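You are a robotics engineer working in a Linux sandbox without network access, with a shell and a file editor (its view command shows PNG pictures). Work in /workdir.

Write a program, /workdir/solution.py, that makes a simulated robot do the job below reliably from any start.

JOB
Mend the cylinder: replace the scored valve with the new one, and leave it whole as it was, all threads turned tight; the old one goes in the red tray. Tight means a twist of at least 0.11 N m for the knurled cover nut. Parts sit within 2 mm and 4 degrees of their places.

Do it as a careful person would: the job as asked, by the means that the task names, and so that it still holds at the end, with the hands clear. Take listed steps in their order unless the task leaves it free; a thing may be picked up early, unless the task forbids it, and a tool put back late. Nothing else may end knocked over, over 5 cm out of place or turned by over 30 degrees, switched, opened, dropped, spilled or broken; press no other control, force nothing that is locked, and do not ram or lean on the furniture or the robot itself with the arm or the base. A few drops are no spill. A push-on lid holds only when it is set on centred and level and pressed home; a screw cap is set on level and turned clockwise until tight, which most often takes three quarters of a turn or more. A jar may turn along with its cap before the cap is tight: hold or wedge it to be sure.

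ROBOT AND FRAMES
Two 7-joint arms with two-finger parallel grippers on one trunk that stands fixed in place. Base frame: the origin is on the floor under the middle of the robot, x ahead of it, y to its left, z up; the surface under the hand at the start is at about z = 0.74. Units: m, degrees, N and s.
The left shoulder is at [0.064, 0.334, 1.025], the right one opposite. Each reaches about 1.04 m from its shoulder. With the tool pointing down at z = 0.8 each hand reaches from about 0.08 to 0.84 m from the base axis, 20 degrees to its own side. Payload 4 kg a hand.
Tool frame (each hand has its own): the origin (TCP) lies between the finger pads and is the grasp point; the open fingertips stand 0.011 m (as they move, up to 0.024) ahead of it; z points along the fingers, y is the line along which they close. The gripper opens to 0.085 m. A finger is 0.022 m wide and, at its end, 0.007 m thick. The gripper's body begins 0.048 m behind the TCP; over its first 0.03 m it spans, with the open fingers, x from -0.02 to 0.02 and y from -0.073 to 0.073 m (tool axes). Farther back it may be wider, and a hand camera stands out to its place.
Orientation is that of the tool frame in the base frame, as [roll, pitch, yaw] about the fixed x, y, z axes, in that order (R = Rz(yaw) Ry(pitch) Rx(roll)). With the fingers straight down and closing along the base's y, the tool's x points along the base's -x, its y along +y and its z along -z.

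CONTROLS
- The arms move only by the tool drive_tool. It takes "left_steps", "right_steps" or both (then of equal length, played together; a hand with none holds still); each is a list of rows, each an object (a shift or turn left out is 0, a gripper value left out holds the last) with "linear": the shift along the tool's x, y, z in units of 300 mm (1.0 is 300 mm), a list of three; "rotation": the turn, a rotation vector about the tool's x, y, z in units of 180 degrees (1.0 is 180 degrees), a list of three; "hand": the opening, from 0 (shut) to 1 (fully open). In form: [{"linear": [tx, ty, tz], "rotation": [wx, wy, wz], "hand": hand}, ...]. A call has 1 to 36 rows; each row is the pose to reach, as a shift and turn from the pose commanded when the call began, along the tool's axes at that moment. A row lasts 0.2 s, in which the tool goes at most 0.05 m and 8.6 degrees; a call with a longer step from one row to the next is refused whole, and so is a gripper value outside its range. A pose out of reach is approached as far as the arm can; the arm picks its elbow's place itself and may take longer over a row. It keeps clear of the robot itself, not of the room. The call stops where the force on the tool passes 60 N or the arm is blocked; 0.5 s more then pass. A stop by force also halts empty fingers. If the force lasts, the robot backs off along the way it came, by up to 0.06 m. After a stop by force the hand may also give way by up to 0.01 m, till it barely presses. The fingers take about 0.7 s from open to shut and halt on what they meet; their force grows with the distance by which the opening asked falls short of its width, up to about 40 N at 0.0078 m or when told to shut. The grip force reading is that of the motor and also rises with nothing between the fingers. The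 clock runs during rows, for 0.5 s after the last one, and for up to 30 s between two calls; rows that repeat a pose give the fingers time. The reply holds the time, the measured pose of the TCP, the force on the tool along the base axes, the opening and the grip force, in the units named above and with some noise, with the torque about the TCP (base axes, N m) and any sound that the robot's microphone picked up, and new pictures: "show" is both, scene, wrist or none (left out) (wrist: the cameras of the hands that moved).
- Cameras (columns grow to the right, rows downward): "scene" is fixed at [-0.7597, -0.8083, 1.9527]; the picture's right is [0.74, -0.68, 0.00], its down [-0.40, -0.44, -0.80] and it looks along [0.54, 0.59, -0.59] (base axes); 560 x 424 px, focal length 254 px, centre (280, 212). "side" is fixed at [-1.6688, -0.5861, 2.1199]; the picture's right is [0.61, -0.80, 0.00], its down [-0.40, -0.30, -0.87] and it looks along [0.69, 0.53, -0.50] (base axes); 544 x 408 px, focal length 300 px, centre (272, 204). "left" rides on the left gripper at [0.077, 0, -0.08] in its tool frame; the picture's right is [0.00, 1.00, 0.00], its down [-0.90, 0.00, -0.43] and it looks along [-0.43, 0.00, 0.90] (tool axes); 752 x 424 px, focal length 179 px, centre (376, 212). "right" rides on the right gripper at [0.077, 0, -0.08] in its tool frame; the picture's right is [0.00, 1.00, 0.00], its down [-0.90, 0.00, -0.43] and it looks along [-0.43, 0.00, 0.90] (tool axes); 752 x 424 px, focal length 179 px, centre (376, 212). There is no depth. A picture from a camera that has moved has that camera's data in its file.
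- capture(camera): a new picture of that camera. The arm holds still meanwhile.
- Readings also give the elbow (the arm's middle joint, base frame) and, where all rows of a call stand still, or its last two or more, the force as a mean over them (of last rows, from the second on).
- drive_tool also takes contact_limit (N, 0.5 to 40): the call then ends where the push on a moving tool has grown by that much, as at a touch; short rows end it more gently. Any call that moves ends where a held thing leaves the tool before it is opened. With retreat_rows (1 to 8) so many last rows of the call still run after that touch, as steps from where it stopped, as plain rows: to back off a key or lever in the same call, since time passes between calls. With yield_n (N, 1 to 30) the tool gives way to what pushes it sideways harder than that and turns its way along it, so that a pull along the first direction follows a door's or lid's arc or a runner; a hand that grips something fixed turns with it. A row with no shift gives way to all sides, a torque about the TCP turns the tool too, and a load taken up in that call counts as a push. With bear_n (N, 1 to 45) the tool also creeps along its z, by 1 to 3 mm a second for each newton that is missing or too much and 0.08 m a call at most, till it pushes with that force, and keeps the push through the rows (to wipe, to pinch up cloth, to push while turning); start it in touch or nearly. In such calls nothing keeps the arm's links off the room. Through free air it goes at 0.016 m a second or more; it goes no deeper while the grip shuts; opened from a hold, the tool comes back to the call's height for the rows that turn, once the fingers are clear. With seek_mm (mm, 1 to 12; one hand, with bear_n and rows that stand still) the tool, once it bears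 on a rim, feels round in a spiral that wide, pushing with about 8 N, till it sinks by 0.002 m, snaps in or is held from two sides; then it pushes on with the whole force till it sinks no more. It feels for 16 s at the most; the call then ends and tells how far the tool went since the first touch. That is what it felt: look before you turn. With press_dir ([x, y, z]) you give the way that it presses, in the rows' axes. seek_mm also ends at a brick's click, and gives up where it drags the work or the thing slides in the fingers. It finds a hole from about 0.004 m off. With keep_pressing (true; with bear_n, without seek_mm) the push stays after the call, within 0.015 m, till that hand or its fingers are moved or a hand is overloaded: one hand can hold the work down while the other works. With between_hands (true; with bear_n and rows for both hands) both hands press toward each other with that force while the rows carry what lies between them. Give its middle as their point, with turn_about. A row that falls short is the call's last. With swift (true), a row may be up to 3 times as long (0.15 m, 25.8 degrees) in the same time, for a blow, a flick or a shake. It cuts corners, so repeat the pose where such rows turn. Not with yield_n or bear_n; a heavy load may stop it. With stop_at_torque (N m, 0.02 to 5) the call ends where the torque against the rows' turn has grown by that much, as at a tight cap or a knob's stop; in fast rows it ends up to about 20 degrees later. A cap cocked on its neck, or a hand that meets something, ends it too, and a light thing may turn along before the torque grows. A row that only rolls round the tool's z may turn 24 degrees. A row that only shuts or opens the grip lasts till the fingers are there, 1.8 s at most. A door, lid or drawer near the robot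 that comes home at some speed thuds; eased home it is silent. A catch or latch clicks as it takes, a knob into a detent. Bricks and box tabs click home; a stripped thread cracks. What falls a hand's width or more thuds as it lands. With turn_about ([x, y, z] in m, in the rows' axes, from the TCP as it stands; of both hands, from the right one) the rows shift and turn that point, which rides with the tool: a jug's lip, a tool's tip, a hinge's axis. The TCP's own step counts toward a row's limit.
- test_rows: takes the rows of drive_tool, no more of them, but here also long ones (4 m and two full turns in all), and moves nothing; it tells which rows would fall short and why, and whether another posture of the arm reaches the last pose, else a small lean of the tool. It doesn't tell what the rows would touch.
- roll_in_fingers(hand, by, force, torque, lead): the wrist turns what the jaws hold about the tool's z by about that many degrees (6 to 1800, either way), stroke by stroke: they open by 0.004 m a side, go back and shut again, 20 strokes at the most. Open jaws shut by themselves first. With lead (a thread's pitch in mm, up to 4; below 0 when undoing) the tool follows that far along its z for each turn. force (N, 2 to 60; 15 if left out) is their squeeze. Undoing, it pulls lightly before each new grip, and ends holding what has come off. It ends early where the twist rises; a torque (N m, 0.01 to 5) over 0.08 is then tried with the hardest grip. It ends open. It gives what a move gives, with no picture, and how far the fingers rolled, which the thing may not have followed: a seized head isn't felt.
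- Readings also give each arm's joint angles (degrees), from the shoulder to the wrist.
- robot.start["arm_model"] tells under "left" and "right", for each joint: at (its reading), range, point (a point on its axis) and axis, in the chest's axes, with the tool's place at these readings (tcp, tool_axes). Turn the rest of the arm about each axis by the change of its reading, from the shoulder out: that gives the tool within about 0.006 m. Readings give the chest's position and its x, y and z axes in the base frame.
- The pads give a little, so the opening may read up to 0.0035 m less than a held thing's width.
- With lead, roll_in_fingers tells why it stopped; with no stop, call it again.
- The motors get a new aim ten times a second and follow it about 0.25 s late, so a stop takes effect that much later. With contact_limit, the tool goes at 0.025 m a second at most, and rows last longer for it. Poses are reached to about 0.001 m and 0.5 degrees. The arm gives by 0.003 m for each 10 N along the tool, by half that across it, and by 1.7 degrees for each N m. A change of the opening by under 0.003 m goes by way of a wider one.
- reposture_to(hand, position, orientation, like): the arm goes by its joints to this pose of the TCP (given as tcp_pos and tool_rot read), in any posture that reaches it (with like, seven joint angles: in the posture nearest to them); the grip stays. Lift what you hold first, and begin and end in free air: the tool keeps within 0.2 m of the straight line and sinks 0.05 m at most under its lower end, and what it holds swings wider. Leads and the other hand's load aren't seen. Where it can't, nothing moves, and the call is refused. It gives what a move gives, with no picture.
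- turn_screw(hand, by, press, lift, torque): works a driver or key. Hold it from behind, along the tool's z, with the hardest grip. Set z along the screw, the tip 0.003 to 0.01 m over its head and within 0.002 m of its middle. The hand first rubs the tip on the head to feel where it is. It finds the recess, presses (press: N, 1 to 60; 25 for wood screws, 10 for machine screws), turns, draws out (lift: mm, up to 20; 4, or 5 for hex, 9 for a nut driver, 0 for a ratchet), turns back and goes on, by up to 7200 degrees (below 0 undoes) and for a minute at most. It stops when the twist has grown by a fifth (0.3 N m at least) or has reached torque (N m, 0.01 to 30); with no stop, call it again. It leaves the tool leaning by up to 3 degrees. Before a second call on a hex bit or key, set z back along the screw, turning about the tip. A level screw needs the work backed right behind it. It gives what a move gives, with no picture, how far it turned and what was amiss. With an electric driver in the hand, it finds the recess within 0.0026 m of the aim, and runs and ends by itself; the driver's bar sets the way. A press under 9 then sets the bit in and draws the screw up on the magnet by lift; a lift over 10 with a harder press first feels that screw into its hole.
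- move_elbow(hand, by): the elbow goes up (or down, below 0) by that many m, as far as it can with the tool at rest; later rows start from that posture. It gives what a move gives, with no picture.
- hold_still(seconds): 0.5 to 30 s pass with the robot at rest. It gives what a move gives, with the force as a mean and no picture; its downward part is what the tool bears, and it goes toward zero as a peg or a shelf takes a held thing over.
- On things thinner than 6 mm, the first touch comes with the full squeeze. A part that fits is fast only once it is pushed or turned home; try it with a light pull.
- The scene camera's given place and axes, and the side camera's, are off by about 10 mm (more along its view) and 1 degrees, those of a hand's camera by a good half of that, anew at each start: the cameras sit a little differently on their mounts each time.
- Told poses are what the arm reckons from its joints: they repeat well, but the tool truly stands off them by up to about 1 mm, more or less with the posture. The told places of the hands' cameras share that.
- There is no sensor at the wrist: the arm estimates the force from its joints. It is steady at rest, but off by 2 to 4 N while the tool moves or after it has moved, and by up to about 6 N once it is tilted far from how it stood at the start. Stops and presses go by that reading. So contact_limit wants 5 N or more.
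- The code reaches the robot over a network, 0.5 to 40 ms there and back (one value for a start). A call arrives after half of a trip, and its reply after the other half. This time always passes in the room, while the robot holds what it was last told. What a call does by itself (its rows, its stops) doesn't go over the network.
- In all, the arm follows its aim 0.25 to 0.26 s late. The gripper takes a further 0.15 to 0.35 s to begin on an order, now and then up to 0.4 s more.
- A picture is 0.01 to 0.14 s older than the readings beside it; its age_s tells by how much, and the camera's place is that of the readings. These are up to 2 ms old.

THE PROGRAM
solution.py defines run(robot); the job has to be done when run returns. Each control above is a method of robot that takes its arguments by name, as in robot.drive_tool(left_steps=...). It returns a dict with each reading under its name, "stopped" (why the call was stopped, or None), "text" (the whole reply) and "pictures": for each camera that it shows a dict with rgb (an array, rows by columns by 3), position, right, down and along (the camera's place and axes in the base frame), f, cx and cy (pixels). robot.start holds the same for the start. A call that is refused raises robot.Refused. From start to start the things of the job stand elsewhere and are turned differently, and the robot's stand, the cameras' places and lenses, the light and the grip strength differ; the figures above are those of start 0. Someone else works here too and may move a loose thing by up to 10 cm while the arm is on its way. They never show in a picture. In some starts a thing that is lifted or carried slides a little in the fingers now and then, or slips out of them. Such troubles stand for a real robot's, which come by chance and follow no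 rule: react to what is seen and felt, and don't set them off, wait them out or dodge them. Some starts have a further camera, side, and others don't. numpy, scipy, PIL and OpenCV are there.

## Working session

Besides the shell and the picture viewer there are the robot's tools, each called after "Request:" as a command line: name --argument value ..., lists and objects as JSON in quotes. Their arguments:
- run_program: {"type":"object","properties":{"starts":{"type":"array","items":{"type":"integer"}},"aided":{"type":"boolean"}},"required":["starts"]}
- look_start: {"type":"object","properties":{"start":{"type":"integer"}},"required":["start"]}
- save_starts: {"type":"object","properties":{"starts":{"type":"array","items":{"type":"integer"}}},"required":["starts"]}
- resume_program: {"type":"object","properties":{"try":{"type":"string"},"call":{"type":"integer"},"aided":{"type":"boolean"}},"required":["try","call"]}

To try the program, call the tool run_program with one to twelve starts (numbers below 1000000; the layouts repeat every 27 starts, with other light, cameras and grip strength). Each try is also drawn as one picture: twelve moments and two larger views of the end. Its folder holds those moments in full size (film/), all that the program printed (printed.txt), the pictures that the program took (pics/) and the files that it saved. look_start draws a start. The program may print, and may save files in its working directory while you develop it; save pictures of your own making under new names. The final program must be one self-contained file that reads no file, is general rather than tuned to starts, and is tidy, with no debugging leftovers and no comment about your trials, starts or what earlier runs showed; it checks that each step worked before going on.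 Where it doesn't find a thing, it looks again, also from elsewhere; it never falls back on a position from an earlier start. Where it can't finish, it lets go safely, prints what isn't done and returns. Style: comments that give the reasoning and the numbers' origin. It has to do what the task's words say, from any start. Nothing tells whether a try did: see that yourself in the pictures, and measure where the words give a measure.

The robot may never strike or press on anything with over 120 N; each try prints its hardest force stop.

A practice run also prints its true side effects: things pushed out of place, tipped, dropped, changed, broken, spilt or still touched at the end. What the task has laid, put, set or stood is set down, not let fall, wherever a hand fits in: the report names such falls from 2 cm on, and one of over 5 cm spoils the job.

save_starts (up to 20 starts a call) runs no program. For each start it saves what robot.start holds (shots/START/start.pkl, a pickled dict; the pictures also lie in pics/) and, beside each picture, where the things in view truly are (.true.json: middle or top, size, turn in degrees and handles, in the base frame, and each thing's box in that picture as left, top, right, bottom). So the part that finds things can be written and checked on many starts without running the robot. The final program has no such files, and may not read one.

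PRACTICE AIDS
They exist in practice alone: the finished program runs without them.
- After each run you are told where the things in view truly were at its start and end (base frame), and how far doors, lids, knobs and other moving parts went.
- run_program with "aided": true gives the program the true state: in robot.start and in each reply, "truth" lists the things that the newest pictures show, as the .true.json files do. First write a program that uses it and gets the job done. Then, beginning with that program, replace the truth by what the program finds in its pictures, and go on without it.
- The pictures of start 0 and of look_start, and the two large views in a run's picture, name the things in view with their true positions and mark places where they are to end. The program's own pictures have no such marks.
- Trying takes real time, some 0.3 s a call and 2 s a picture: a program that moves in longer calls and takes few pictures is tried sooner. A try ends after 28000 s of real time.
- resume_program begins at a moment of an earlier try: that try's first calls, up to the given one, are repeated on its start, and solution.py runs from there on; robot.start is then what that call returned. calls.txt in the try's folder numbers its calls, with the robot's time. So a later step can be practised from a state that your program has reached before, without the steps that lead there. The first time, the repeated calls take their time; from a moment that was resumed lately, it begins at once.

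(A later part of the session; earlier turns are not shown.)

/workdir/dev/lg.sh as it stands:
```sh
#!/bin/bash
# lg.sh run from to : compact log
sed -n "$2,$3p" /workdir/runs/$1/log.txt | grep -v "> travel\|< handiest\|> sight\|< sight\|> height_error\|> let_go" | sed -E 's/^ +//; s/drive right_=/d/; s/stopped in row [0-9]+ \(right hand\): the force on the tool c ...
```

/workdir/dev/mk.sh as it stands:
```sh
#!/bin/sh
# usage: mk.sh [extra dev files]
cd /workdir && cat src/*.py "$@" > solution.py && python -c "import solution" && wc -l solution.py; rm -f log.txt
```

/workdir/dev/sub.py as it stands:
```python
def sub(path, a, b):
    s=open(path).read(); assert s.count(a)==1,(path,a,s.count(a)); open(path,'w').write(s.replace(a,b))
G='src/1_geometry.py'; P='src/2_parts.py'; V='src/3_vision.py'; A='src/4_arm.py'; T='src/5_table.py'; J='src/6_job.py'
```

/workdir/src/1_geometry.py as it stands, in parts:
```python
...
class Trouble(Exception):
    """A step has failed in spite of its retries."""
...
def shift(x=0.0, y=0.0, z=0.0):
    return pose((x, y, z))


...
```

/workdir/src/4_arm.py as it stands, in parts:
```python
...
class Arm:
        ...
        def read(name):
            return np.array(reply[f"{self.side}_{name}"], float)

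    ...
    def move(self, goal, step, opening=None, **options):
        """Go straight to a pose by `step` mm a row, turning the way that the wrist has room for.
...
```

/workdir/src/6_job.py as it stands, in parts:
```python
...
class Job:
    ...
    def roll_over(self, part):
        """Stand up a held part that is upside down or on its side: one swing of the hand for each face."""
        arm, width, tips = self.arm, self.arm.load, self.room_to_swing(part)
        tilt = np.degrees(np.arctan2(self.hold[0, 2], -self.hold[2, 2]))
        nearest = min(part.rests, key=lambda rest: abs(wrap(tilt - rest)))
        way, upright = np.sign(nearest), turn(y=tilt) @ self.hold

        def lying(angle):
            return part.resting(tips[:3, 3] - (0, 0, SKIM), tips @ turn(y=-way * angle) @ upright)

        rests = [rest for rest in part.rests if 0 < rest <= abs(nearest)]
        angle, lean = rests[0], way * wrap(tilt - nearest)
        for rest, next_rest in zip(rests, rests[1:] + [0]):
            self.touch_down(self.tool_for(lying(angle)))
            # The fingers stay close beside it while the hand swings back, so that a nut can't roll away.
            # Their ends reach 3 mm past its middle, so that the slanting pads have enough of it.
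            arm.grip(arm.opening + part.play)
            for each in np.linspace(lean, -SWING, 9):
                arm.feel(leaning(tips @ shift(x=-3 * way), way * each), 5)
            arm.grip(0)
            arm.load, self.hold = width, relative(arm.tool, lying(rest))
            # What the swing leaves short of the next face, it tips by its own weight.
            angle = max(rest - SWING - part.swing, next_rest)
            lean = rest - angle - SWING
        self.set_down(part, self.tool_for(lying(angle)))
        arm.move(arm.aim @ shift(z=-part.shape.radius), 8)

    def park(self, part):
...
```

```bash
cd /workdir && dev/lg.sh 024_start8 1 900 230 | cut -c1-230 | head -150
```

```text
> deliver the cover seat
> pick the cover
> aim_at the cover
#1 d4 [487.9,-445.1,904.2] [-179.8,0.4,76.7] F [0,-0.8,-2.7] Mz 0.09 w 85.1 0.1 j -15.6 83 E 234 -421 T steam [487,-446,753] -103 180
#2 d3 contac=8 [487.9,-445.1,904.4] [-179.8,0.4,76.7] F [0,-1.1,-2.4] Mz 0.06 w 85.1 0.1 j -15.7 83 E 234 -420 T steam [487,-446,753] -103 180
#3 d23 contac=12 [487.1,-445.9,803.7] [179.9,0,77.2] F [0.4,-0.1,-0.3] Mz 0.2 w 85.1 0 j -13.2 80.6 E 290 -440 T steam [487,-446,753] -103 180
#4 d5 contac=12 [487.6,-445.3,789.6] [179.9,0,77.2] F [0.1,0.8,-1.7] Mz 0.06 w 85.1 0 j -12.7 80.1 E 300 -441 T steam [487,-446,753] -103 180
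#5 d3 [487.6,-445.3,789.6] [179.9,0,77.2] F [0.4,1,-1.3] Mz 0.04 w 85.1 0 j -12.7 80.1 E 300 -441 T steam [487,-446,753] -103 180
< aim_at = [<487.4 -445.2 765.6 y77.1 t180> 80.00]
> aim_at the cover
#6 d3 [487.6,-445.3,789.6] [179.9,0,77.2] F [0.2,1,-1] Mz 0.05 w 85.1 0.1 j -12.7 80.1 E 300 -441 T steam [487,-446,753] -103 180
< aim_at = [<487.4 -445.2 765.6 y77.1 t180> 80.00]
#7 d9 contac=8 [487.1,-444.7,766] [179.9,0,77.2] F [1.8,-0.5,-3.1] Mz -0.04 w 85.1 0.1 j -11.7 79.2 E 314 -445 T steam [487,-446,753] -103 180
#8 d1 [486.8,-445.1,765.6] [179.9,0,77.2] F [0.4,0.3,-2.3] Mz 0 w 79.5 43.4 j -11.7 79.3 E 314 -445 T steam [487,-446,753] -103 180
#9 d9 contac=20 [487,-445.2,789] [179.9,0,77.2] F [0.7,-0.1,-8.7] Mz -0.11 w 79.5 43.4 j -12.8 79.9 E 299 -443 T steam [487,-446,776] -103 180
> roll_over the cover
> room_to_swing the cover
< room_to_swing = <414.4 -468.8 741.7 y-105 t180>
> touch_down <414.4 -468.8 765.5 y-105 t180>
#10 d6 [487.4,-445.4,905] [179.9,0,77.2] F [0.8,1.2,-7.3] Mz 0.08 w 79.5 43.8 j -16.8 83.5 E 232 -424 T steam [487,-446,892] -103 180
#11 d23 [417.8,-467.3,905.8] [179.8,0.1,-96.6] F [0.9,0,-5.6] Mz -0.01 w 79.5 43.3 j 26.3 -62.9 E 214 -340 T steam [418,-467,893] 83 180
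#12 d3 [414.5,-468.9,904.6] [179.7,0.1,-105] F [1.2,0.6,-7.5] Mz -0.02 w 79.5 42.7 j 28.4 -69.8 E 214 -336 T steam [415,-469,892] 75 180
#13 d23 contac=12 [414.3,-468.2,804.1] [179.8,-0.1,-105.3] F [1.2,-0.5,-7.5] Mz 0.1 w 79.5 43.4 j 22.4 -62.5 E 287 -356 T steam [414,-468,792] 75 180
#14 d5 contac=12 [414.5,-469.3,789.4] [179.8,-0.1,-105.3] F [1,0.1,-6.7] Mz 0.15 w 79.5 43.7 j 21 -61.2 E 297 -361 T steam [415,-469,777] 75 180
#15 d3 [414.5,-469.3,789.4] [179.8,-0.1,-105.3] F [1.3,0.2,-7.1] Mz 0.13 w 79.5 43.7 j 21 -61.2 E 297 -361 T steam [415,-469,777] 75 180
#16 d19 contac=8 [414.3,-468.6,765.7] [179.8,-0.1,-105.3] F [0.1,0.8,-2.5] Mz 0.32 w 79.5 43 j 18.6 -59.4 E 315 -372 TOUCHnow T steam [414,-469,753] 75 180
#17 d1 [414.5,-468.6,765.9] [179.9,-0.1,-105.3] F [0.6,0.2,-1.2] Mz 0.25 w 85.1 0.1 j 18.6 -59.4 E 315 -372 T steam [414,-469,753] 75 180
#18 d3 contac=8 [415.2,-466.1,765.3] [-179.8,0.3,-104.8] F [0.4,1.2,-3.8] Mz 0.22 w 85.1 0 j 17.8 -58.7 E 313 -374 T steam [414,-469,753] 75 180
#19 d3 contac=8 [414.4,-467.9,766] [-179.8,4.7,-104.7] F [1.5,1.1,-3.9] Mz 0.07 w 85.1 0.2 j 13.4 -53.3 E 304 -404 T steam [414,-469,753] 75 180
#20 d3 contac=8 [414.5,-469.5,767] [180,9.5,-104.7] F [0.1,-0.9,-1.4] Mz 0.04 w 85.1 0 j 9.5 -48 E 297 -434 T steam [414,-469,753] 75 180
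#21 d3 contac=8 [414,-471.7,767.4] [-180,14.4,-104.8] F [0.4,0.6,-2.9] Mz 0.15 w 85.1 0 j 6 -42.8 E 290 -463 T steam [414,-469,753] 75 180
#22 d3 contac=8 [413.6,-473.7,768.1] [-179.9,18.8,-105.3] F [-0.1,0.2,-1] Mz 0 w 85.1 0.1 j 3.6 -38.9 E 283 -486 T steam [414,-469,753] 75 180
#23 d3 contac=8 [412.6,-475.5,767.8] [180,23.7,-104.8] F [-0.1,0.3,-4.4] Mz -0.09 w 85.1 0.1 j 1.4 -34.8 E 277 -511 T steam [414,-469,753] 75 180
#24 d3 contac=8 [412.1,-476.6,767.6] [-179.9,28.5,-104.7] F [2.1,-0.5,-2.3] Mz 0.07 w 85.1 0.1 j -0.3 -31.5 E 271 -535 T steam [414,-469,753] 75 180
#25 d3 contac=8 [411.9,-478.8,767.3] [-179.7,33.4,-105.1] F [-0.5,-1.1,-4.6] Mz 0.05 w 85.1 0.1 j -1.7 -28.7 E 265 -559 T steam [414,-469,753] 75 180
#26 d3 contac=8 [411.7,-479.4,767.5] [180,37.9,-104.9] F [-0.5,-0.4,-1.8] Mz -0.18 w 85.1 0.1 j -2.6 -26.9 E 263 -578 T steam [414,-469,753] 75 180
#27 d1 [411.6,-479.4,767.6] [179.9,37.9,-105] F [0,-0.3,-2.3] Mz -0.13 w 79.9 43.8 j -2.6 -27 E 264 -578 T steam [415,-469,753] 75 180
> set_down the cover <418.8 -452.7 796.6 y-105 t111.9>
> touch_down <418.8 -452.7 796.6 y-105 t111.9>
#28 move_ by=0.3 [411.6,-479.4,767.6] [179.9,37.9,-105] F [0.1,-0.3,-2.2] Mz -0.13 w 79.9 44.2 j -2.6 -27 E 264 -578 T steam [415,-469,753] 75 180
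#29 d5 [411.4,-479.7,849.5] [180,37.8,-105] F [-1.8,0.7,-7.4] Mz -0.03 w 79.9 43.2 j -0.9 -33.5 E 233 -534 T steam [414,-469,835] 75 180
#30 d4 [411.1,-480.3,904] [180,37.8,-105] F [0,-1.3,-8.1] Mz -0.05 w 79.9 43.3 j 0 -38.1 E 211 -506 T steam [414,-469,890] 75 180
#31 d5 [411.4,-480.6,904.5] [-180,15.4,-105.2] F [0.7,0.7,-5.9] Mz -0.08 w 79.9 43.3 j 5.2 -56.8 E 199 -421 T steam [413,-476,887] 74 157
#32 d4 [411.1,-480.5,905.4] [179.8,0.1,-104.9] F [0.4,2.7,-7.8] Mz 0.13 w 79.9 43.9 j 10 -76.7 E 198 -375 T steam [411,-480,887] 75 142
#33 d3 [418.3,-453,905.5] [-179.8,-0.1,-105] F [-1.1,0.2,-7.4] Mz 0.12 w 79.9 43.4 j 9.6 -81.6 E 197 -363 T steam [418,-453,887] 74 142
#34 d5 [418.8,-453.1,905.4] [-179.9,-22.4,-105.3] F [2,0.6,-9.2] Mz -0.08 w 79.9 43.3 j 20.1 -112.2 E 227 -295 T steam [417,-460,888] 74 120
#35 d5 [419.1,-452.4,904.7] [179.8,-45.2,-105] F [1.9,0.5,-7.7] Mz -0.16 w 79.9 43.6 j 26.1 -132 E 278 -212 T steam [416,-465,892] 72 97
#36 d5 [418.7,-452.5,904.7] [-179.9,-68.1,-105.2] F [3.5,2.3,-6.3] Mz -0.45 w 79.9 43 j 30.2 -142.4 E 324 -123 T steam [414,-470,898] -103 74
#37 d5 contac=12 [418.5,-453,889.9] [-179.9,-68.1,-105.2] F [3,1.6,-6.9] Mz -0.34 w 79.9 43.2 j 29.9 -143.4 E 331 -120 T steam [414,-470,883] -104 74
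#38 d5 contac=12 [418.4,-452.9,875.5] [-179.9,-68.1,-105.2] F [4.3,-0.2,-5.3] Mz -0.7 w 79.9 43.5 j 29.5 -144.4 E 337 -116 T steam [414,-470,868] -103 74
#39 d5 contac=12 [418.6,-453,860.7] [-179.9,-68.1,-105.2] F [4,-0.2,-6.9] Mz -0.4 w 79.9 43.6 j 29.2 -145.2 E 344 -112 T steam [414,-470,853] -104 74
#40 d5 contac=12 [418.8,-452.9,846] [-179.9,-68.1,-105.2] F [2.7,1.3,-6.8] Mz -0.15 w 79.9 43.7 j 28 -146.8 E 351 -111 T steam [414,-470,839] -104 74
#41 d5 contac=12 [418.7,-452.8,833.1] [-179.9,-68.1,-105.2] F [3.8,-0.5,-7.6] Mz -0.51 w 79.9 43.8 j 27.8 -147.5 E 357 -108 T steam [414,-470,826] -104 74
#42 d5 contac=12 [418.5,-453.1,820.8] [-179.9,-68.1,-105.2] F [3,0.7,-6.1] Mz -0.29 w 79.9 43.5 j 27.6 -148.2 E 362 -105 T steam [414,-470,813] -104 74
#43 d5 contac=8 [418.5,-452.7,814.9] [-179.9,-68.1,-105.2] F [2.5,2.2,-5.9] Mz -0.05 w 79.9 43.2 j 27.4 -148.5 E 364 -104 T steam [414,-470,808] -104 74
#44 d5 contac=8 [418.5,-453.2,809] [-179.9,-68.1,-105.2] F [3.4,0,-7.6] Mz -0.21 w 79.9 43.3 j 27.4 -148.8 E 366 -102 T steam [414,-470,802] -104 74
#45 d5 contac=8 [418.6,-452.6,803.2] [-179.9,-68.1,-105.2] F [2.9,0.1,-6.1] Mz -0.17 w 79.9 43.7 j 27.2 -149 E 367 -102 T steam [414,-470,796] -104 74
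#46 d5 contac=8 [418.4,-453,797.5] [-179.9,-68.1,-105.2] F [3.6,1,-5.1] Mz -0.22 w 79.9 43.7 j 27.1 -149.3 E 370 -101 T steam [414,-470,790] -104 74
#47 d5 contac=8 [419.1,-452.6,796.9] [179,-68.4,-104.3] F [2.6,1.1,-6.7] Mz -0.06 w 79.9 43.3 j 27.1 -148.9 E 372 -100 TOUCHnow l T steam [415,-470,790] -105 74
#48 d1 [419.3,-452.3,797.2] [179,-68.5,-104.3] F [2.9,2,-2.9] Mz -0.13 w 85.1 0.5 j 27.1 -148.9 E 371 -100 T steam [418,-458,788] -105 60
#49 d5 [422.9,-436.9,803.5] [179,-68.4,-104.3] F [3.8,2.3,-2.9] Mz -0.44 w 85.1 0.1 j 26.7 -148 E 365 -95 T steam [421,-442,753] -104 0
#50 d3 [425,-431.4,805.6] [179,-68.4,-104.3] F [3.9,0.7,-3.2] Mz -0.56 w 85.1 0.1 j 26.5 -147.7 E 364 -94 T steam [421,-442,753] -104 0
< set_down = False
#51 d5 [431,-410,814] [179,-68.4,-104.3] F [3.2,1.1,-2.6] Mz -0.44 w 85.1 0.1 j 26 -146.6 E 355 -88 T steam [421,-442,753] -104 0
#52 d5 [436.8,-389.2,823] [179,-68.4,-104.3] F [3.2,1.1,-4] Mz -0.18 w 85.1 0.1 j 25.6 -145.5 E 349 -82 T steam [421,-442,753] -104 0
#53 d4 [440.5,-375,828.6] [179,-68.4,-104.3] F [3,1.2,-2.2] Mz -0.25 w 85.1 0.1 j 25.4 -144.8 E 345 -78 T steam [421,-442,753] -104 0
#54 d5 [440.2,-374.9,912] [179,-68.4,-104.3] F [3.1,1.7,-3.7] Mz -0.4 w 85.1 0 j 26.9 -140.2 E 315 -100 T steam [421,-442,753] -104 0
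#55 d5 [440.2,-374.9,995] [179.1,-68.4,-104.3] F [1.1,1.7,-3] Mz -0.07 w 85.1 0.1 j 29.3 -134 E 281 -121 T steam [421,-442,753] -104 0
#56 d4 [440,-375,1050] [179,-68.4,-104.3] F [4.1,0.8,-3.4] Mz -0.71 w 85.1 0.1 j 30.8 -129.3 E 259 -137 T steam [421,-442,753] -104 0
#57 capture T steam [421,-442,753] -104 0
> recover the cover
#58 d3 [440,-375,1049.8] [179,-68.4,-104.3] F [4.2,0.4,-3.2] Mz -0.7 w 85.1 0 j 30.8 -129.3 E 260 -137 T steam [421,-442,753] -104 0
> look_round [414.4,-468.8,834]
> look_from <389.4 -468.8 904 y-90 t180>
#59 d5 [440.2,-375.8,1049.3] [179.6,-45.5,-104.9] F [1,1.6,-3.6] Mz -0.02 w 85.1 0 j 28.7 -122.6 E 216 -208 T steam [421,-442,753] -104 0
#60 d5 [440.6,-375,1050] [-179.9,-22.8,-105] F [1.3,-0.7,-3.1] Mz -0.15 w 85.1 0 j 27.5 -111.4 E 171 -273 T steam [421,-442,753] -104 0
#61 d5 [440.2,-375.2,1049.9] [180,-0.4,-105.2] F [1.2,0.2,-4.1] Mz 0.08 w 85.1 0 j 28.3 -92.4 E 142 -311 T steam [421,-442,753] -104 0
#62 d6 [389.5,-468.6,1048.3] [-179.9,0.2,-89.9] F [1.3,-0.6,-3.6] Mz -0.02 w 85.1 0.1 j 31.7 -61.5 E 118 -331 T steam [421,-442,753] -104 0
#63 d7 [389.1,-468.7,903.5] [-179.9,0.2,-89.9] F [0.4,1.1,-3.3] Mz 0.12 w 85.1 0.1 j 29.4 -53.3 E 196 -336 T steam [421,-442,753] -104 0
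#64 d3 contac=8 [389.2,-468.7,903.8] [-179.9,0.2,-89.9] F [0.1,0.6,-3.7] Mz 0.1 w 85.1 0 j 29.4 -53.3 E 196 -336 T steam [421,-442,753] -104 0
#65 capture T steam [421,-442,753] -104 0
< look_from = V
> look_from <389.4 -468.8 904 y-0 t180>
#66 d13 [389.8,-468.6,905.6] [179.7,0,-0.4] F [0.1,0.8,-2.6] Mz -0.06 w 85.1 0.2 j 9.1 26 E 179 -369 T steam [421,-442,753] -104 0
#67 d3 contac=8 [389.8,-468.6,905.4] [179.9,0.2,-0.1] F [-1,0.4,-2.5] Mz -0.02 w 85.1 0 j 9 26.5 E 179 -369 T steam [421,-442,753] -104 0
#68 d3 [389.7,-468.7,904.2] [179.9,0.2,-0.1] F [0.3,0.7,-1.7] Mz -0.04 w 85.1 0.1 j 9 26.6 E 180 -370 T steam [421,-442,753] -104 0
#69 capture T steam [421,-442,753] -104 0
< look_from = V
> look_from <389.4 -468.8 904 y90 t180>
#70 d13 [389.2,-468.9,904.7] [-180,0,90] F [2,0.8,-3.2] Mz 0.01 w 85.1 0.1 j -11.1 108.2 E 166 -402 T steam [421,-442,753] -104 0
#71 d3 [389.2,-468.9,903.7] [-180,0,90] F [1.4,0.9,-2.5] Mz 0.02 w 85.1 0 j -11.1 108.1 E 167 -403 T steam [421,-442,753] -104 0
#72 capture T steam [421,-442,753] -104 0
< look_from = V
< look_round = [V V V]
> look_for the cover [V V V]
> candidates the cover [V V V] True
< candidates = <generator object Job.candidates at 0x7fe7c91e63b0>
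> likely_places the cover [V V V] True
< search COVER [V V V] <650.4 -468.8 740.2 y-90 t0> 360 6 range(-90,90,10) [0 20] = [[<421.5 -440.7 740.2 y-103.6 t0> 0.56] [<421.5 -440.7 740.2 y-103.6 t0> 0.56] [<421.5 -440.7 740.2 y-103.5 t0> 0.56] ..24]
< likely_places = [[421.5,-440.7,740.2] [261.5,-438.8,740.2] [261.4,-415.4,740.2] ..23]
< match the cover [V V V] [421.5,-440.7,740.2] True False = [<421.4 -440.8 741 y76.4 t0> 0.56]
< match the cover [V V V] [261.5,-438.8,740.2] True False = [<270.1 -422.6 770.5 y-90.7 t180> 0.33]
< match the cover [V V V] [261.4,-415.4,740.2] True False = [<269.2 -420 769.1 y-90.9 t180> 0.31]
< match the cover [V V V] [261.7,-535,740.2] True False = [<261.4 -535 747.6 y-89.8 t14> 0.22]
< match the cover [V V V] [253.5,-387.8,740.2] True False = [<270 -402.7 770 y-90.5 t180> 0.31]
< match the cover [V V V] [624.4,-438.9,837.2] True False = [<641.4 -439.9 859.7 y-90.3 t152> 0.22]
< match the cover [V V V] [624.4,-438.9,848.2] True False = [<620 -459.9 870.4 y-89.7 t152> 0.21]
< match the cover [V V V] [650.4,-438.8,837.2] True False = [<645.3 -440.2 857.6 y-90.3 t152> 0.23]
< match the cover [V V V] [650.4,-438.8,848.2] True False = [<666.9 -446.9 868 y90 t180> 0.13]
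< match the cover [V V V] [676.4,-438.8,837.2] True False = [<687.2 -455.9 857.3 y-90.5 t180> 0.14]
< match the cover [V V V] [676.4,-438.8,848.2] True False = [<665.3 -447.8 868.6 y-89.5 t180> 0.13]
< match the cover [V V V] [624.4,-468.9,837.2] True False = [<628.4 -477.2 865.9 y179.3 t152> 0.22]
< match the cover [V V V] [624.4,-468.9,848.2] True False = [<620.5 -457.5 870.2 y-90.2 t152> 0.22]
< match the cover [V V V] [650.4,-468.8,837.2] True False = [<643.5 -481.6 865 y179.5 t152> 0.19]
< match the cover [V V V] [650.4,-468.8,848.2] True False = [<638.3 -482.2 867.7 y-90.6 t152> 0.19]
< match the cover [V V V] [676.4,-468.8,837.2] True False = [<663.5 -469.3 869.7 y-90.4 t180> 0.17]
< match the cover [V V V] [676.4,-468.8,848.2] True False = [<662.9 -469.3 870.1 y-90.4 t180> 0.17]
< match the cover [V V V] [624.4,-498.9,837.2] True False = [<635.4 -483.3 862.6 y-90.4 t152> 0.20]
< match the cover [V V V] [624.4,-498.9,848.2] True False = [<620.6 -477.8 869.8 y179.7 t152> 0.21]
< match the cover [V V V] [650.4,-498.8,837.2] True False = [<641.5 -504.7 859.3 y175.7 t152> 0.19]
< match the cover [V V V] [650.4,-498.8,848.2] True False = [<638.3 -482.3 867.7 y-90.6 t152> 0.19]
< match the cover [V V V] [676.4,-498.8,837.2] True False = [<683.2 -494.3 859.6 y-89.3 t180> 0.13]
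< match the cover [V V V] [676.4,-498.8,848.2] True False = [<660.5 -500.1 871.2 y-90.4 t180> 0.14]
> look_round [421.4,-440.8,754.1]
> look_from <396.6 -437.8 824.1 y90 t180>
#73 d4 [396.6,-437.7,904.9] [-180,0.1,90] F [1.3,-0.1,-2.5] Mz 0 w 85.1 0.1 j -12.1 102.7 E 168 -393 T steam [421,-442,753] -104 0
#74 d19 contac=12 [396.6,-437.5,824.1] [-180,0,90] F [-0.5,-0.5,-1.8] Mz 0.1 w 85.1 0 j -10 99.2 E 229 -417 T steam [421,-442,753] -104 0
#75 capture T steam [421,-442,753] -104 0
< look_from = V
> look_from <396.6 -437.8 824.1 y-0 t180>
#76 d5 [396.8,-438,905.1] [-180,0,90] F [0.6,0.3,-3.4] Mz 0.04 w 85.1 0.1 j -12.8 102.4 E 168 -394 T steam [421,-442,753] -104 0
#77 d13 [396.5,-437.4,904.5] [-179.9,0,0] F [-0.9,0.7,-2.5] Mz -0.01 w 85.1 0 j 6.4 20.8 E 177 -363 T steam [421,-442,753] -104 0
#78 d3 contac=8 [396.5,-437.4,904.5] [-179.9,0,0] F [-0.7,0.4,-2.2] Mz -0.03 w 85.1 0 j 6.4 20.8 E 177 -363 T steam [421,-442,753] -104 0
#79 d19 contac=12 [396.4,-438.1,824.3] [-179.9,0,0] F [-0.1,0.4,-3] Mz 0.14 w 85.1 0.1 j 5.1 22.7 E 241 -381 T steam [421,-442,753] -104 0
#80 capture T steam [421,-442,753] -104 0
< look_from = V
> look_from <396.6 -437.8 824.1 y-90 t180>
#81 d5 [396,-437.9,905.1] [-179.9,-0.1,0] F [2.1,-0.4,-2.5] Mz -0.12 w 85.1 0 j 6.2 20.8 E 176 -363 T steam [421,-442,753] -104 0
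#82 d13 [397,-438.4,905.5] [-179.8,0.1,-89.9] F [2.4,0.4,-3.5] Mz -0.12 w 85.1 0 j 25.6 -60.7 E 188 -331 T steam [421,-442,753] -104 0
#83 d3 contac=8 [396,-437.5,905.5] [-179.8,0.1,-89.9] F [-0.1,-0.5,-4.4] Mz -0.1 w 85.1 0 j 25.6 -60.8 E 187 -330 T steam [421,-442,753] -104 0
#84 d19 contac=12 [396.6,-438.1,824] [-179.9,0.1,-89.9] F [-0.1,0.9,-3.6] Mz 0.3 w 85.1 0.1 j 20.9 -53.7 E 253 -344 T steam [421,-442,753] -104 0
#85 capture T steam [421,-442,753] -104 0
< look_from = V
< look_round = [V V V]
< match the cover [V V V] [421.4,-440.8,741] True True = [<421.4 -440.9 740.2 y76.3 t0> 0.59]
> pick the cover
> find the cover
> look_from <421.4 -440.9 905 y-90 t180>
#86 d5 [396.7,-437.9,904.7] [180,-0.2,-89.9] F [0.4,0.4,-2.7] Mz -0.01 w 85.1 0.1 j 26.1 -61 E 190 -329 T steam [421,-442,753] -104 0
#87 d3 [421.2,-440.4,905.2] [180,-0.2,-89.9] F [0.3,1,-2.8] Mz -0.05 w 60.3 0.2 j 25.6 -61 E 209 -329 T steam [421,-442,753] -104 0
```

View /workdir/runs/024_start8/film.png

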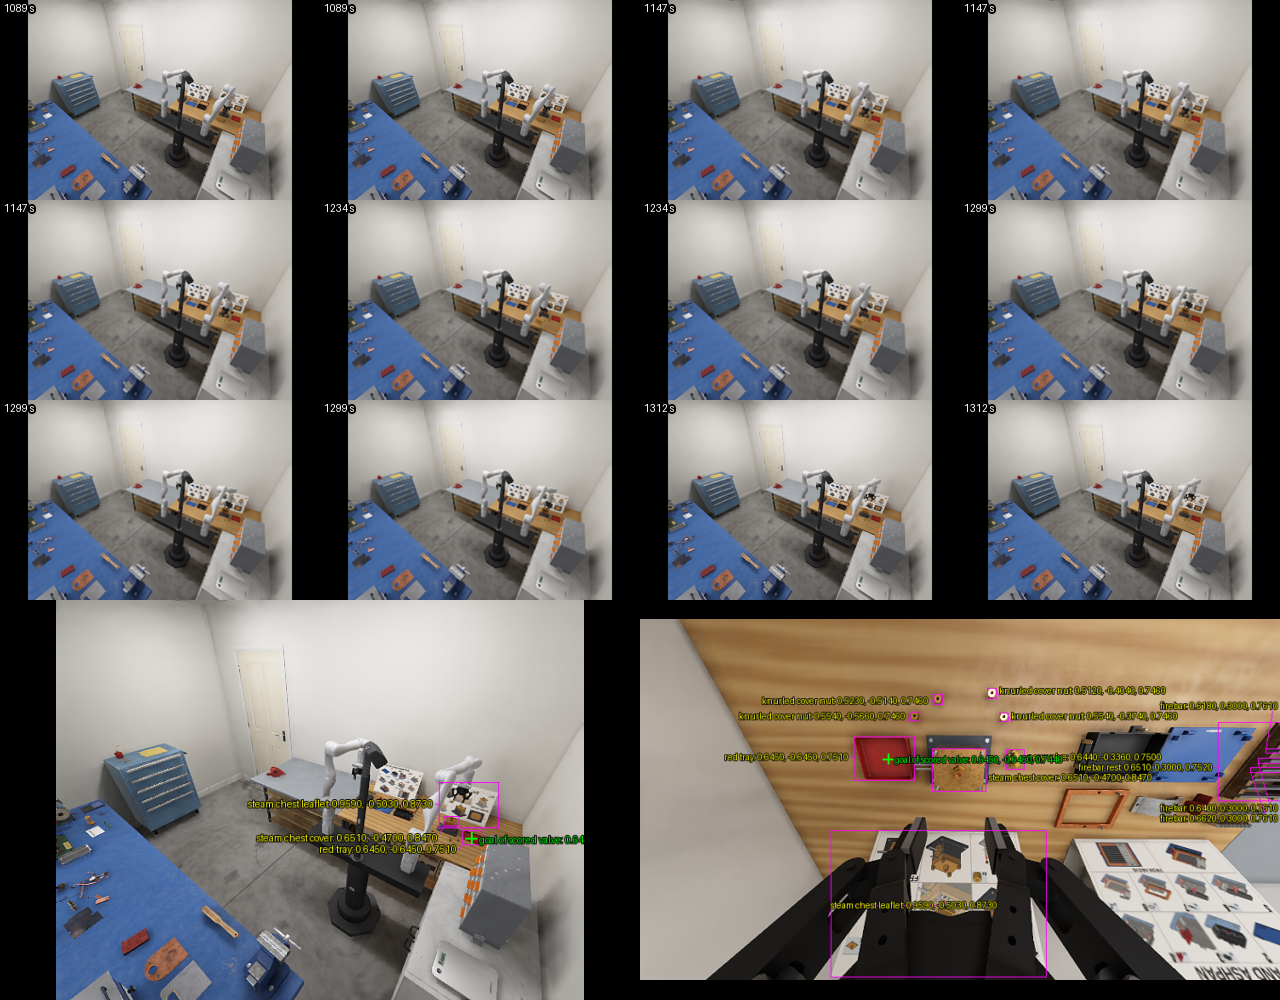

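```bash
cd /workdir && cat > /tmp/e.py <<'EOF'
exec(open('dev/sub.py').read())
sub(J, """        arm.move(arm.aim @ shift(z=-part.shape.radius), 8)
""", "")
EOF
python /tmp/e.py; rm -rf old/src_v5; cp -r src old/src_v5; cat dev/drop.py dev/s_chest.py dev/rec.py dev/ev.py; cat dev/spy.py
```

```text
# ---- injected slips
RNG = np.random.default_rng(); PLAN = dict(left=0, where='any', rows=0)
def arm_slip(where):
    PLAN.update(left=1, where=where, rows=RNG.integers(1, 9 if where == 'cyl' else 25))
def inject(s, name, kw):
    rows = kw.get('right_steps')
    if not (PLAN['left'] and rows and JOB.arm.load and not JOB.awkward and 'bear_n' not in kw): return None
    for k, row in enumerate(rows[:-2]):
        p = placed(JOB.arm.aim, np.array(row['linear']) * 300)
        if PLAN['where'] == 'cyl' and np.linalg.norm(p[:2] - JOB.cylinder[:2, 3]) > 110: continue
        PLAN['rows'] -= 0.25 if 'contact_limit' in kw else 1
        if PLAN['rows'] <= 0:
            PLAN['left'] = 0
            rows = [dict(r) for r in rows[:k + 1] + rows[k:k + 1] * 3]; rows[max(k - 1, 0)]['hand'] = (JOB.arm.load + 8) / 85
            s.robot.drive_tool(right_steps=rows); s.n += 1
            log('INJECT', p.round())
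            return s.robot.drive_tool(right_steps=[dict(hand=0)])
Spy.inject = inject
def dropping(job, part, put, where):
    arm_slip(where); t0 = job.robot.last['t']; job.deliver(part, put); PLAN['left'] = 0
    log('CYCLE', part.name, where, job.robot.last['t'] - t0)
def steps(job):
    def loop():
        dropping(job, job.cover, job.park, 'cyl')
        dropping(job, job.old, job.put_in_tray, 'cyl')
        dropping(job, job.new, job.seat, 'cyl')
        while job.robot.last['t'] < 1900:
            dropping(job, job.new, job.park, 'cyl')
            dropping(job, job.new, job.seat, 'cyl')
        dropping(job, job.cover, job.seat, 'cyl')
    return [('survey', job.survey), *((nut.name, job.deliver, nut, job.park) for nut in job.nuts), ('loop', loop)]
Job.steps = steps
import sys,re,glob,pickle,numpy as np
# recoveries: what was concluded, and the truth
for f in sorted(glob.glob(f'/workdir/runs/{sys.argv[1]}*/log.txt')):
    d=f[:-8]; print('==',d.split('/')[-1]); L=open(f).read().split('\n'); seen={}
    for i,l in enumerate(L):
        if l.strip().startswith('> recover'):
            name=l.strip()[10:]; ind=len(l)-len(l.lstrip()); j=i+1
            while j<len(L) and len(L[j])-len(L[j].lstrip())>ind: j+=1
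            caps=[int(x.split()[0][1:]) for x in L[i:j] if ' capture' in x]
            key={'the cover':'steam chest cover','the scored valve':'scored','the new valve':'new'}.get(name)
            if not key: continue
            tr=None
            for c in caps:
                for t in pickle.load(open(f'{d}/{c:04d}.pkl','rb'))['truth'] or []:
                    if t['name'].startswith(key) and 'centre' in t: tr=((np.array(t['centre'])*1000).round().astype(int).tolist(),t.get('yaw'),t.get('tilt'))
            last=[x for k,x in enumerate(L[i:j]) if '< match' in x and '< look_round' in L[i+k-1]]
            k=(name,str(tr)); seen[k]=seen.get(k,0)+1
            if seen[k]<=2: print(i+1,f'#{caps[0]}',name[4:9],tr,'|',' '.join(x.split('= [')[-1].split(']')[0] for x in last))
    print({k[0][4:9]+k[1]:v for k,v in seen.items() if v>2})
import sys,re,glob
for f in sorted(glob.glob(f'/workdir/runs/{sys.argv[1]}*/log.txt')):
    print('\n==',f.split('/')[-2],end=': '); T=''
    for i,l in enumerate(open(f)):
        l=l.strip()
        if ' T ' in l: T=l.split(' T ')[1].replace('.0','').replace(', ',','); 
        t=T[:3]+T[T.find('['):].replace(' ','/')
        if l.startswith(('INJECT','CYCLE','ONSTUD')): print(f'\n{i+1}',l[:40],t,end='; ')
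        elif l.startswith(('> recover','> roll_over','> screw_on','> seat','> put_in')): print(i+1,l.split()[1],t if 'recover' in l else T.split()[-1],end='; ')
        elif l.startswith(('< lower_on = False','< check_seat = False','< turn_tight = False')): print(i+1,'NOT',l.split()[1],t,end='; ')
        elif '60 N' in l or 'blocked' in l or 'passed' in l: print(i+1,'FORCE',end='; ')


# ================================================================ development only
import pickle, traceback, time, functools
LOG = open('log.txt', 'w')
def log(*a): print(*a, file=LOG, flush=True)
def fmt(a):
    if isinstance(a, np.ndarray) and a.shape == (4, 4): return f'<{a[0,3]:.1f} {a[1,3]:.1f} {a[2,3]:.1f} y{yaw_of(a):.1f} t{tilt_of(a):.1f}>'
    if isinstance(a, Part): return a.name
    if isinstance(a, (float, np.floating)): return f'{a:.2f}'
    if isinstance(a, View): return 'V'
    if isinstance(a, Shape): return [k for k, v in globals().items() if v is a][0]
    if isinstance(a, (list, tuple)): return '[' + ' '.join(fmt(b) for b in a[:3]) + (f' ..{len(a)}' if len(a) > 3 else '') + ']'
    if isinstance(a, np.ndarray): return str(a.round(1).tolist())[:120]
    if callable(a): return a.__name__
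    return str(a)
class Spy:
    hook = None
    def inject(s, name, kw): return None
    def __init__(s, robot): s.robot, s.start, s.Refused, s.n, s.last, s.truth = robot, robot.start, robot.Refused, 0, robot.start, {}
    def __getattr__(s, name):
        def call(**kw):
            s.n += 1
            r = s.inject(name, kw) or getattr(s.robot, name)(**kw)
            if name != 'capture': s.last = r
            g = lambda k: s.last['right_' + k]
            p = np.array(g('tcp_pos')) * 1000
            near = sorted((t for t in r.get('truth') or [] if 'centre' in t and any(k in t['name'] for k in ('cover', 'valve')) and 'goal' not in t['name']), key=lambda t: np.linalg.norm(np.array(t['centre']) * 1000 - p + [0, 0, 20]))
            tr = ' T ' + ' '.join(f"{t['name'].split()[0]} {(np.array(t['centre'])*1000).round(1).tolist()} {t.get('yaw')} {t.get('tilt')}" for t in near[:1]) if near else ''
            if name == 'capture':
                pic = dict(r['pictures']['right']); pic['rgb'] = cv2.imencode('.png', pic['rgb'])[1]
                pickle.dump(dict(pic=pic, tool=JOB.arm.tool, w=JOB.arm.opening, truth=r.get('truth'), lens=(JOB.arm.lens.error, JOB.arm.lens.zoom, JOB.arm.lens.mount), cyl=JOB.cylinder, hold=JOB.hold, parts={q.name: (q.frame, q.fitted) for q in [*JOB.nuts, JOB.cover, JOB.tray, JOB.old, JOB.new]}, stack=list(STACK)), open(f'{s.n:04d}.pkl', 'wb'))
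                log(' ' * len(STACK), f'#{s.n} capture', tr)
            else:
                k = {a: (len(b) if a.endswith('steps') else b) for a, b in kw.items() if a != 'hand'}
                log(' ' * len(STACK), f'#{s.n}', name[:5], *[f'{a[:6]}={b}' for a, b in k.items()], 't', r['t'], p.round(1).tolist(), g('tool_rot'), 'F', g('contact_force'), 'Mz', g('moment')[2], 'w', round(g('gripper_width') * 1000, 1), g('gripper_force'), 'j', g('joint angles')[2], g('joint angles')[6], 'E', *(np.array(g('elbow'))[:2]*1000).astype(int), r.get('fingers rolled', ''), r.get('sound') or '', (r['stopped'] or '')[:110], tr)
            return r
        return call
STACK = []
def traced(f, quiet=False):
    @functools.wraps(f)
    def g(*a, **kw):
        head = f.__name__ + ' ' + ' '.join(fmt(b) for b in a if not isinstance(b, (Job, Table, Arm, Lens)))
        if not quiet: log(' ' * len(STACK), '>', head)
        STACK.append(head); t0 = time.process_time()
        try:
            if not quiet and Spy.hook: Spy.hook(f.__name__, a)
            r = f(*a, **kw)
        finally: STACK.pop()
        if r is not None and not any(h.startswith(('sight_marks', 'match')) for h in STACK): log(' ' * len(STACK), '<', head if quiet else f.__name__, '=', fmt(r), f'({time.process_time() - t0:.1f}s)')
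        return r
    return g
for _n, _f in list(vars(Job).items()):
    if callable(_f) and _n not in ('__init__', 'others', 'tool_for', 'steps', 'hidden', 'best_match', 'nut_grip', 'stands'): setattr(Job, _n, traced(_f, _n in ('handiest', 'in_tray', 'match')))
Table.patches_of = traced(Table.patches_of, True)
search, calibrate = traced(search, True), traced(calibrate, True)
_marks = sight_marks
def sight_marks(*a): return list(_marks(*a))
sight_marks = traced(sight_marks, True)
_init = Job.__init__
def _new(self, robot):
    global JOB
    JOB = self; _init(self, robot)
Job.__init__ = _new
def state(): return dict(lens=(JOB.arm.lens.error, JOB.arm.lens.zoom, JOB.arm.lens.mount), cyl=JOB.cylinder, bare=JOB.table.bare.astype(np.float16), wood=JOB.table.wood, parts={q.name: dict(vars(q)) for q in JOB.others()})
_deliver = Job.deliver
def deliver(self, *a):
    pickle.dump(state(), open(f'state{self.robot.n:04d}.st', 'wb')); return _deliver(self, *a)
Job.deliver = deliver
_run = run
def run(robot):
    try: _run(Spy(robot))
    except Exception: print(traceback.format_exc()[-700:]); log(traceback.format_exc())
    log('cpu', time.process_time())
```

```bash
cd /workdir && cat >> dev/drop.py <<'EOF'
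_recover = Job.recover; COUNT = [0]
def recover(self, part):
    COUNT[0] += 1
    if COUNT[0] > 8: raise Trouble('dev: too many recoveries')
    return _recover(self, part)
Job.recover = recover
_dropping = dropping
def dropping(*a): COUNT[0] = 0; return _dropping(*a)
EOF
dev/mk.sh dev/spy.py dev/drop.py dev/s_chest.py; df -h /workdir | tail -1
```

```text
1456 solution.py
/dev/vda        252G  7.0G   75G   9% /
```

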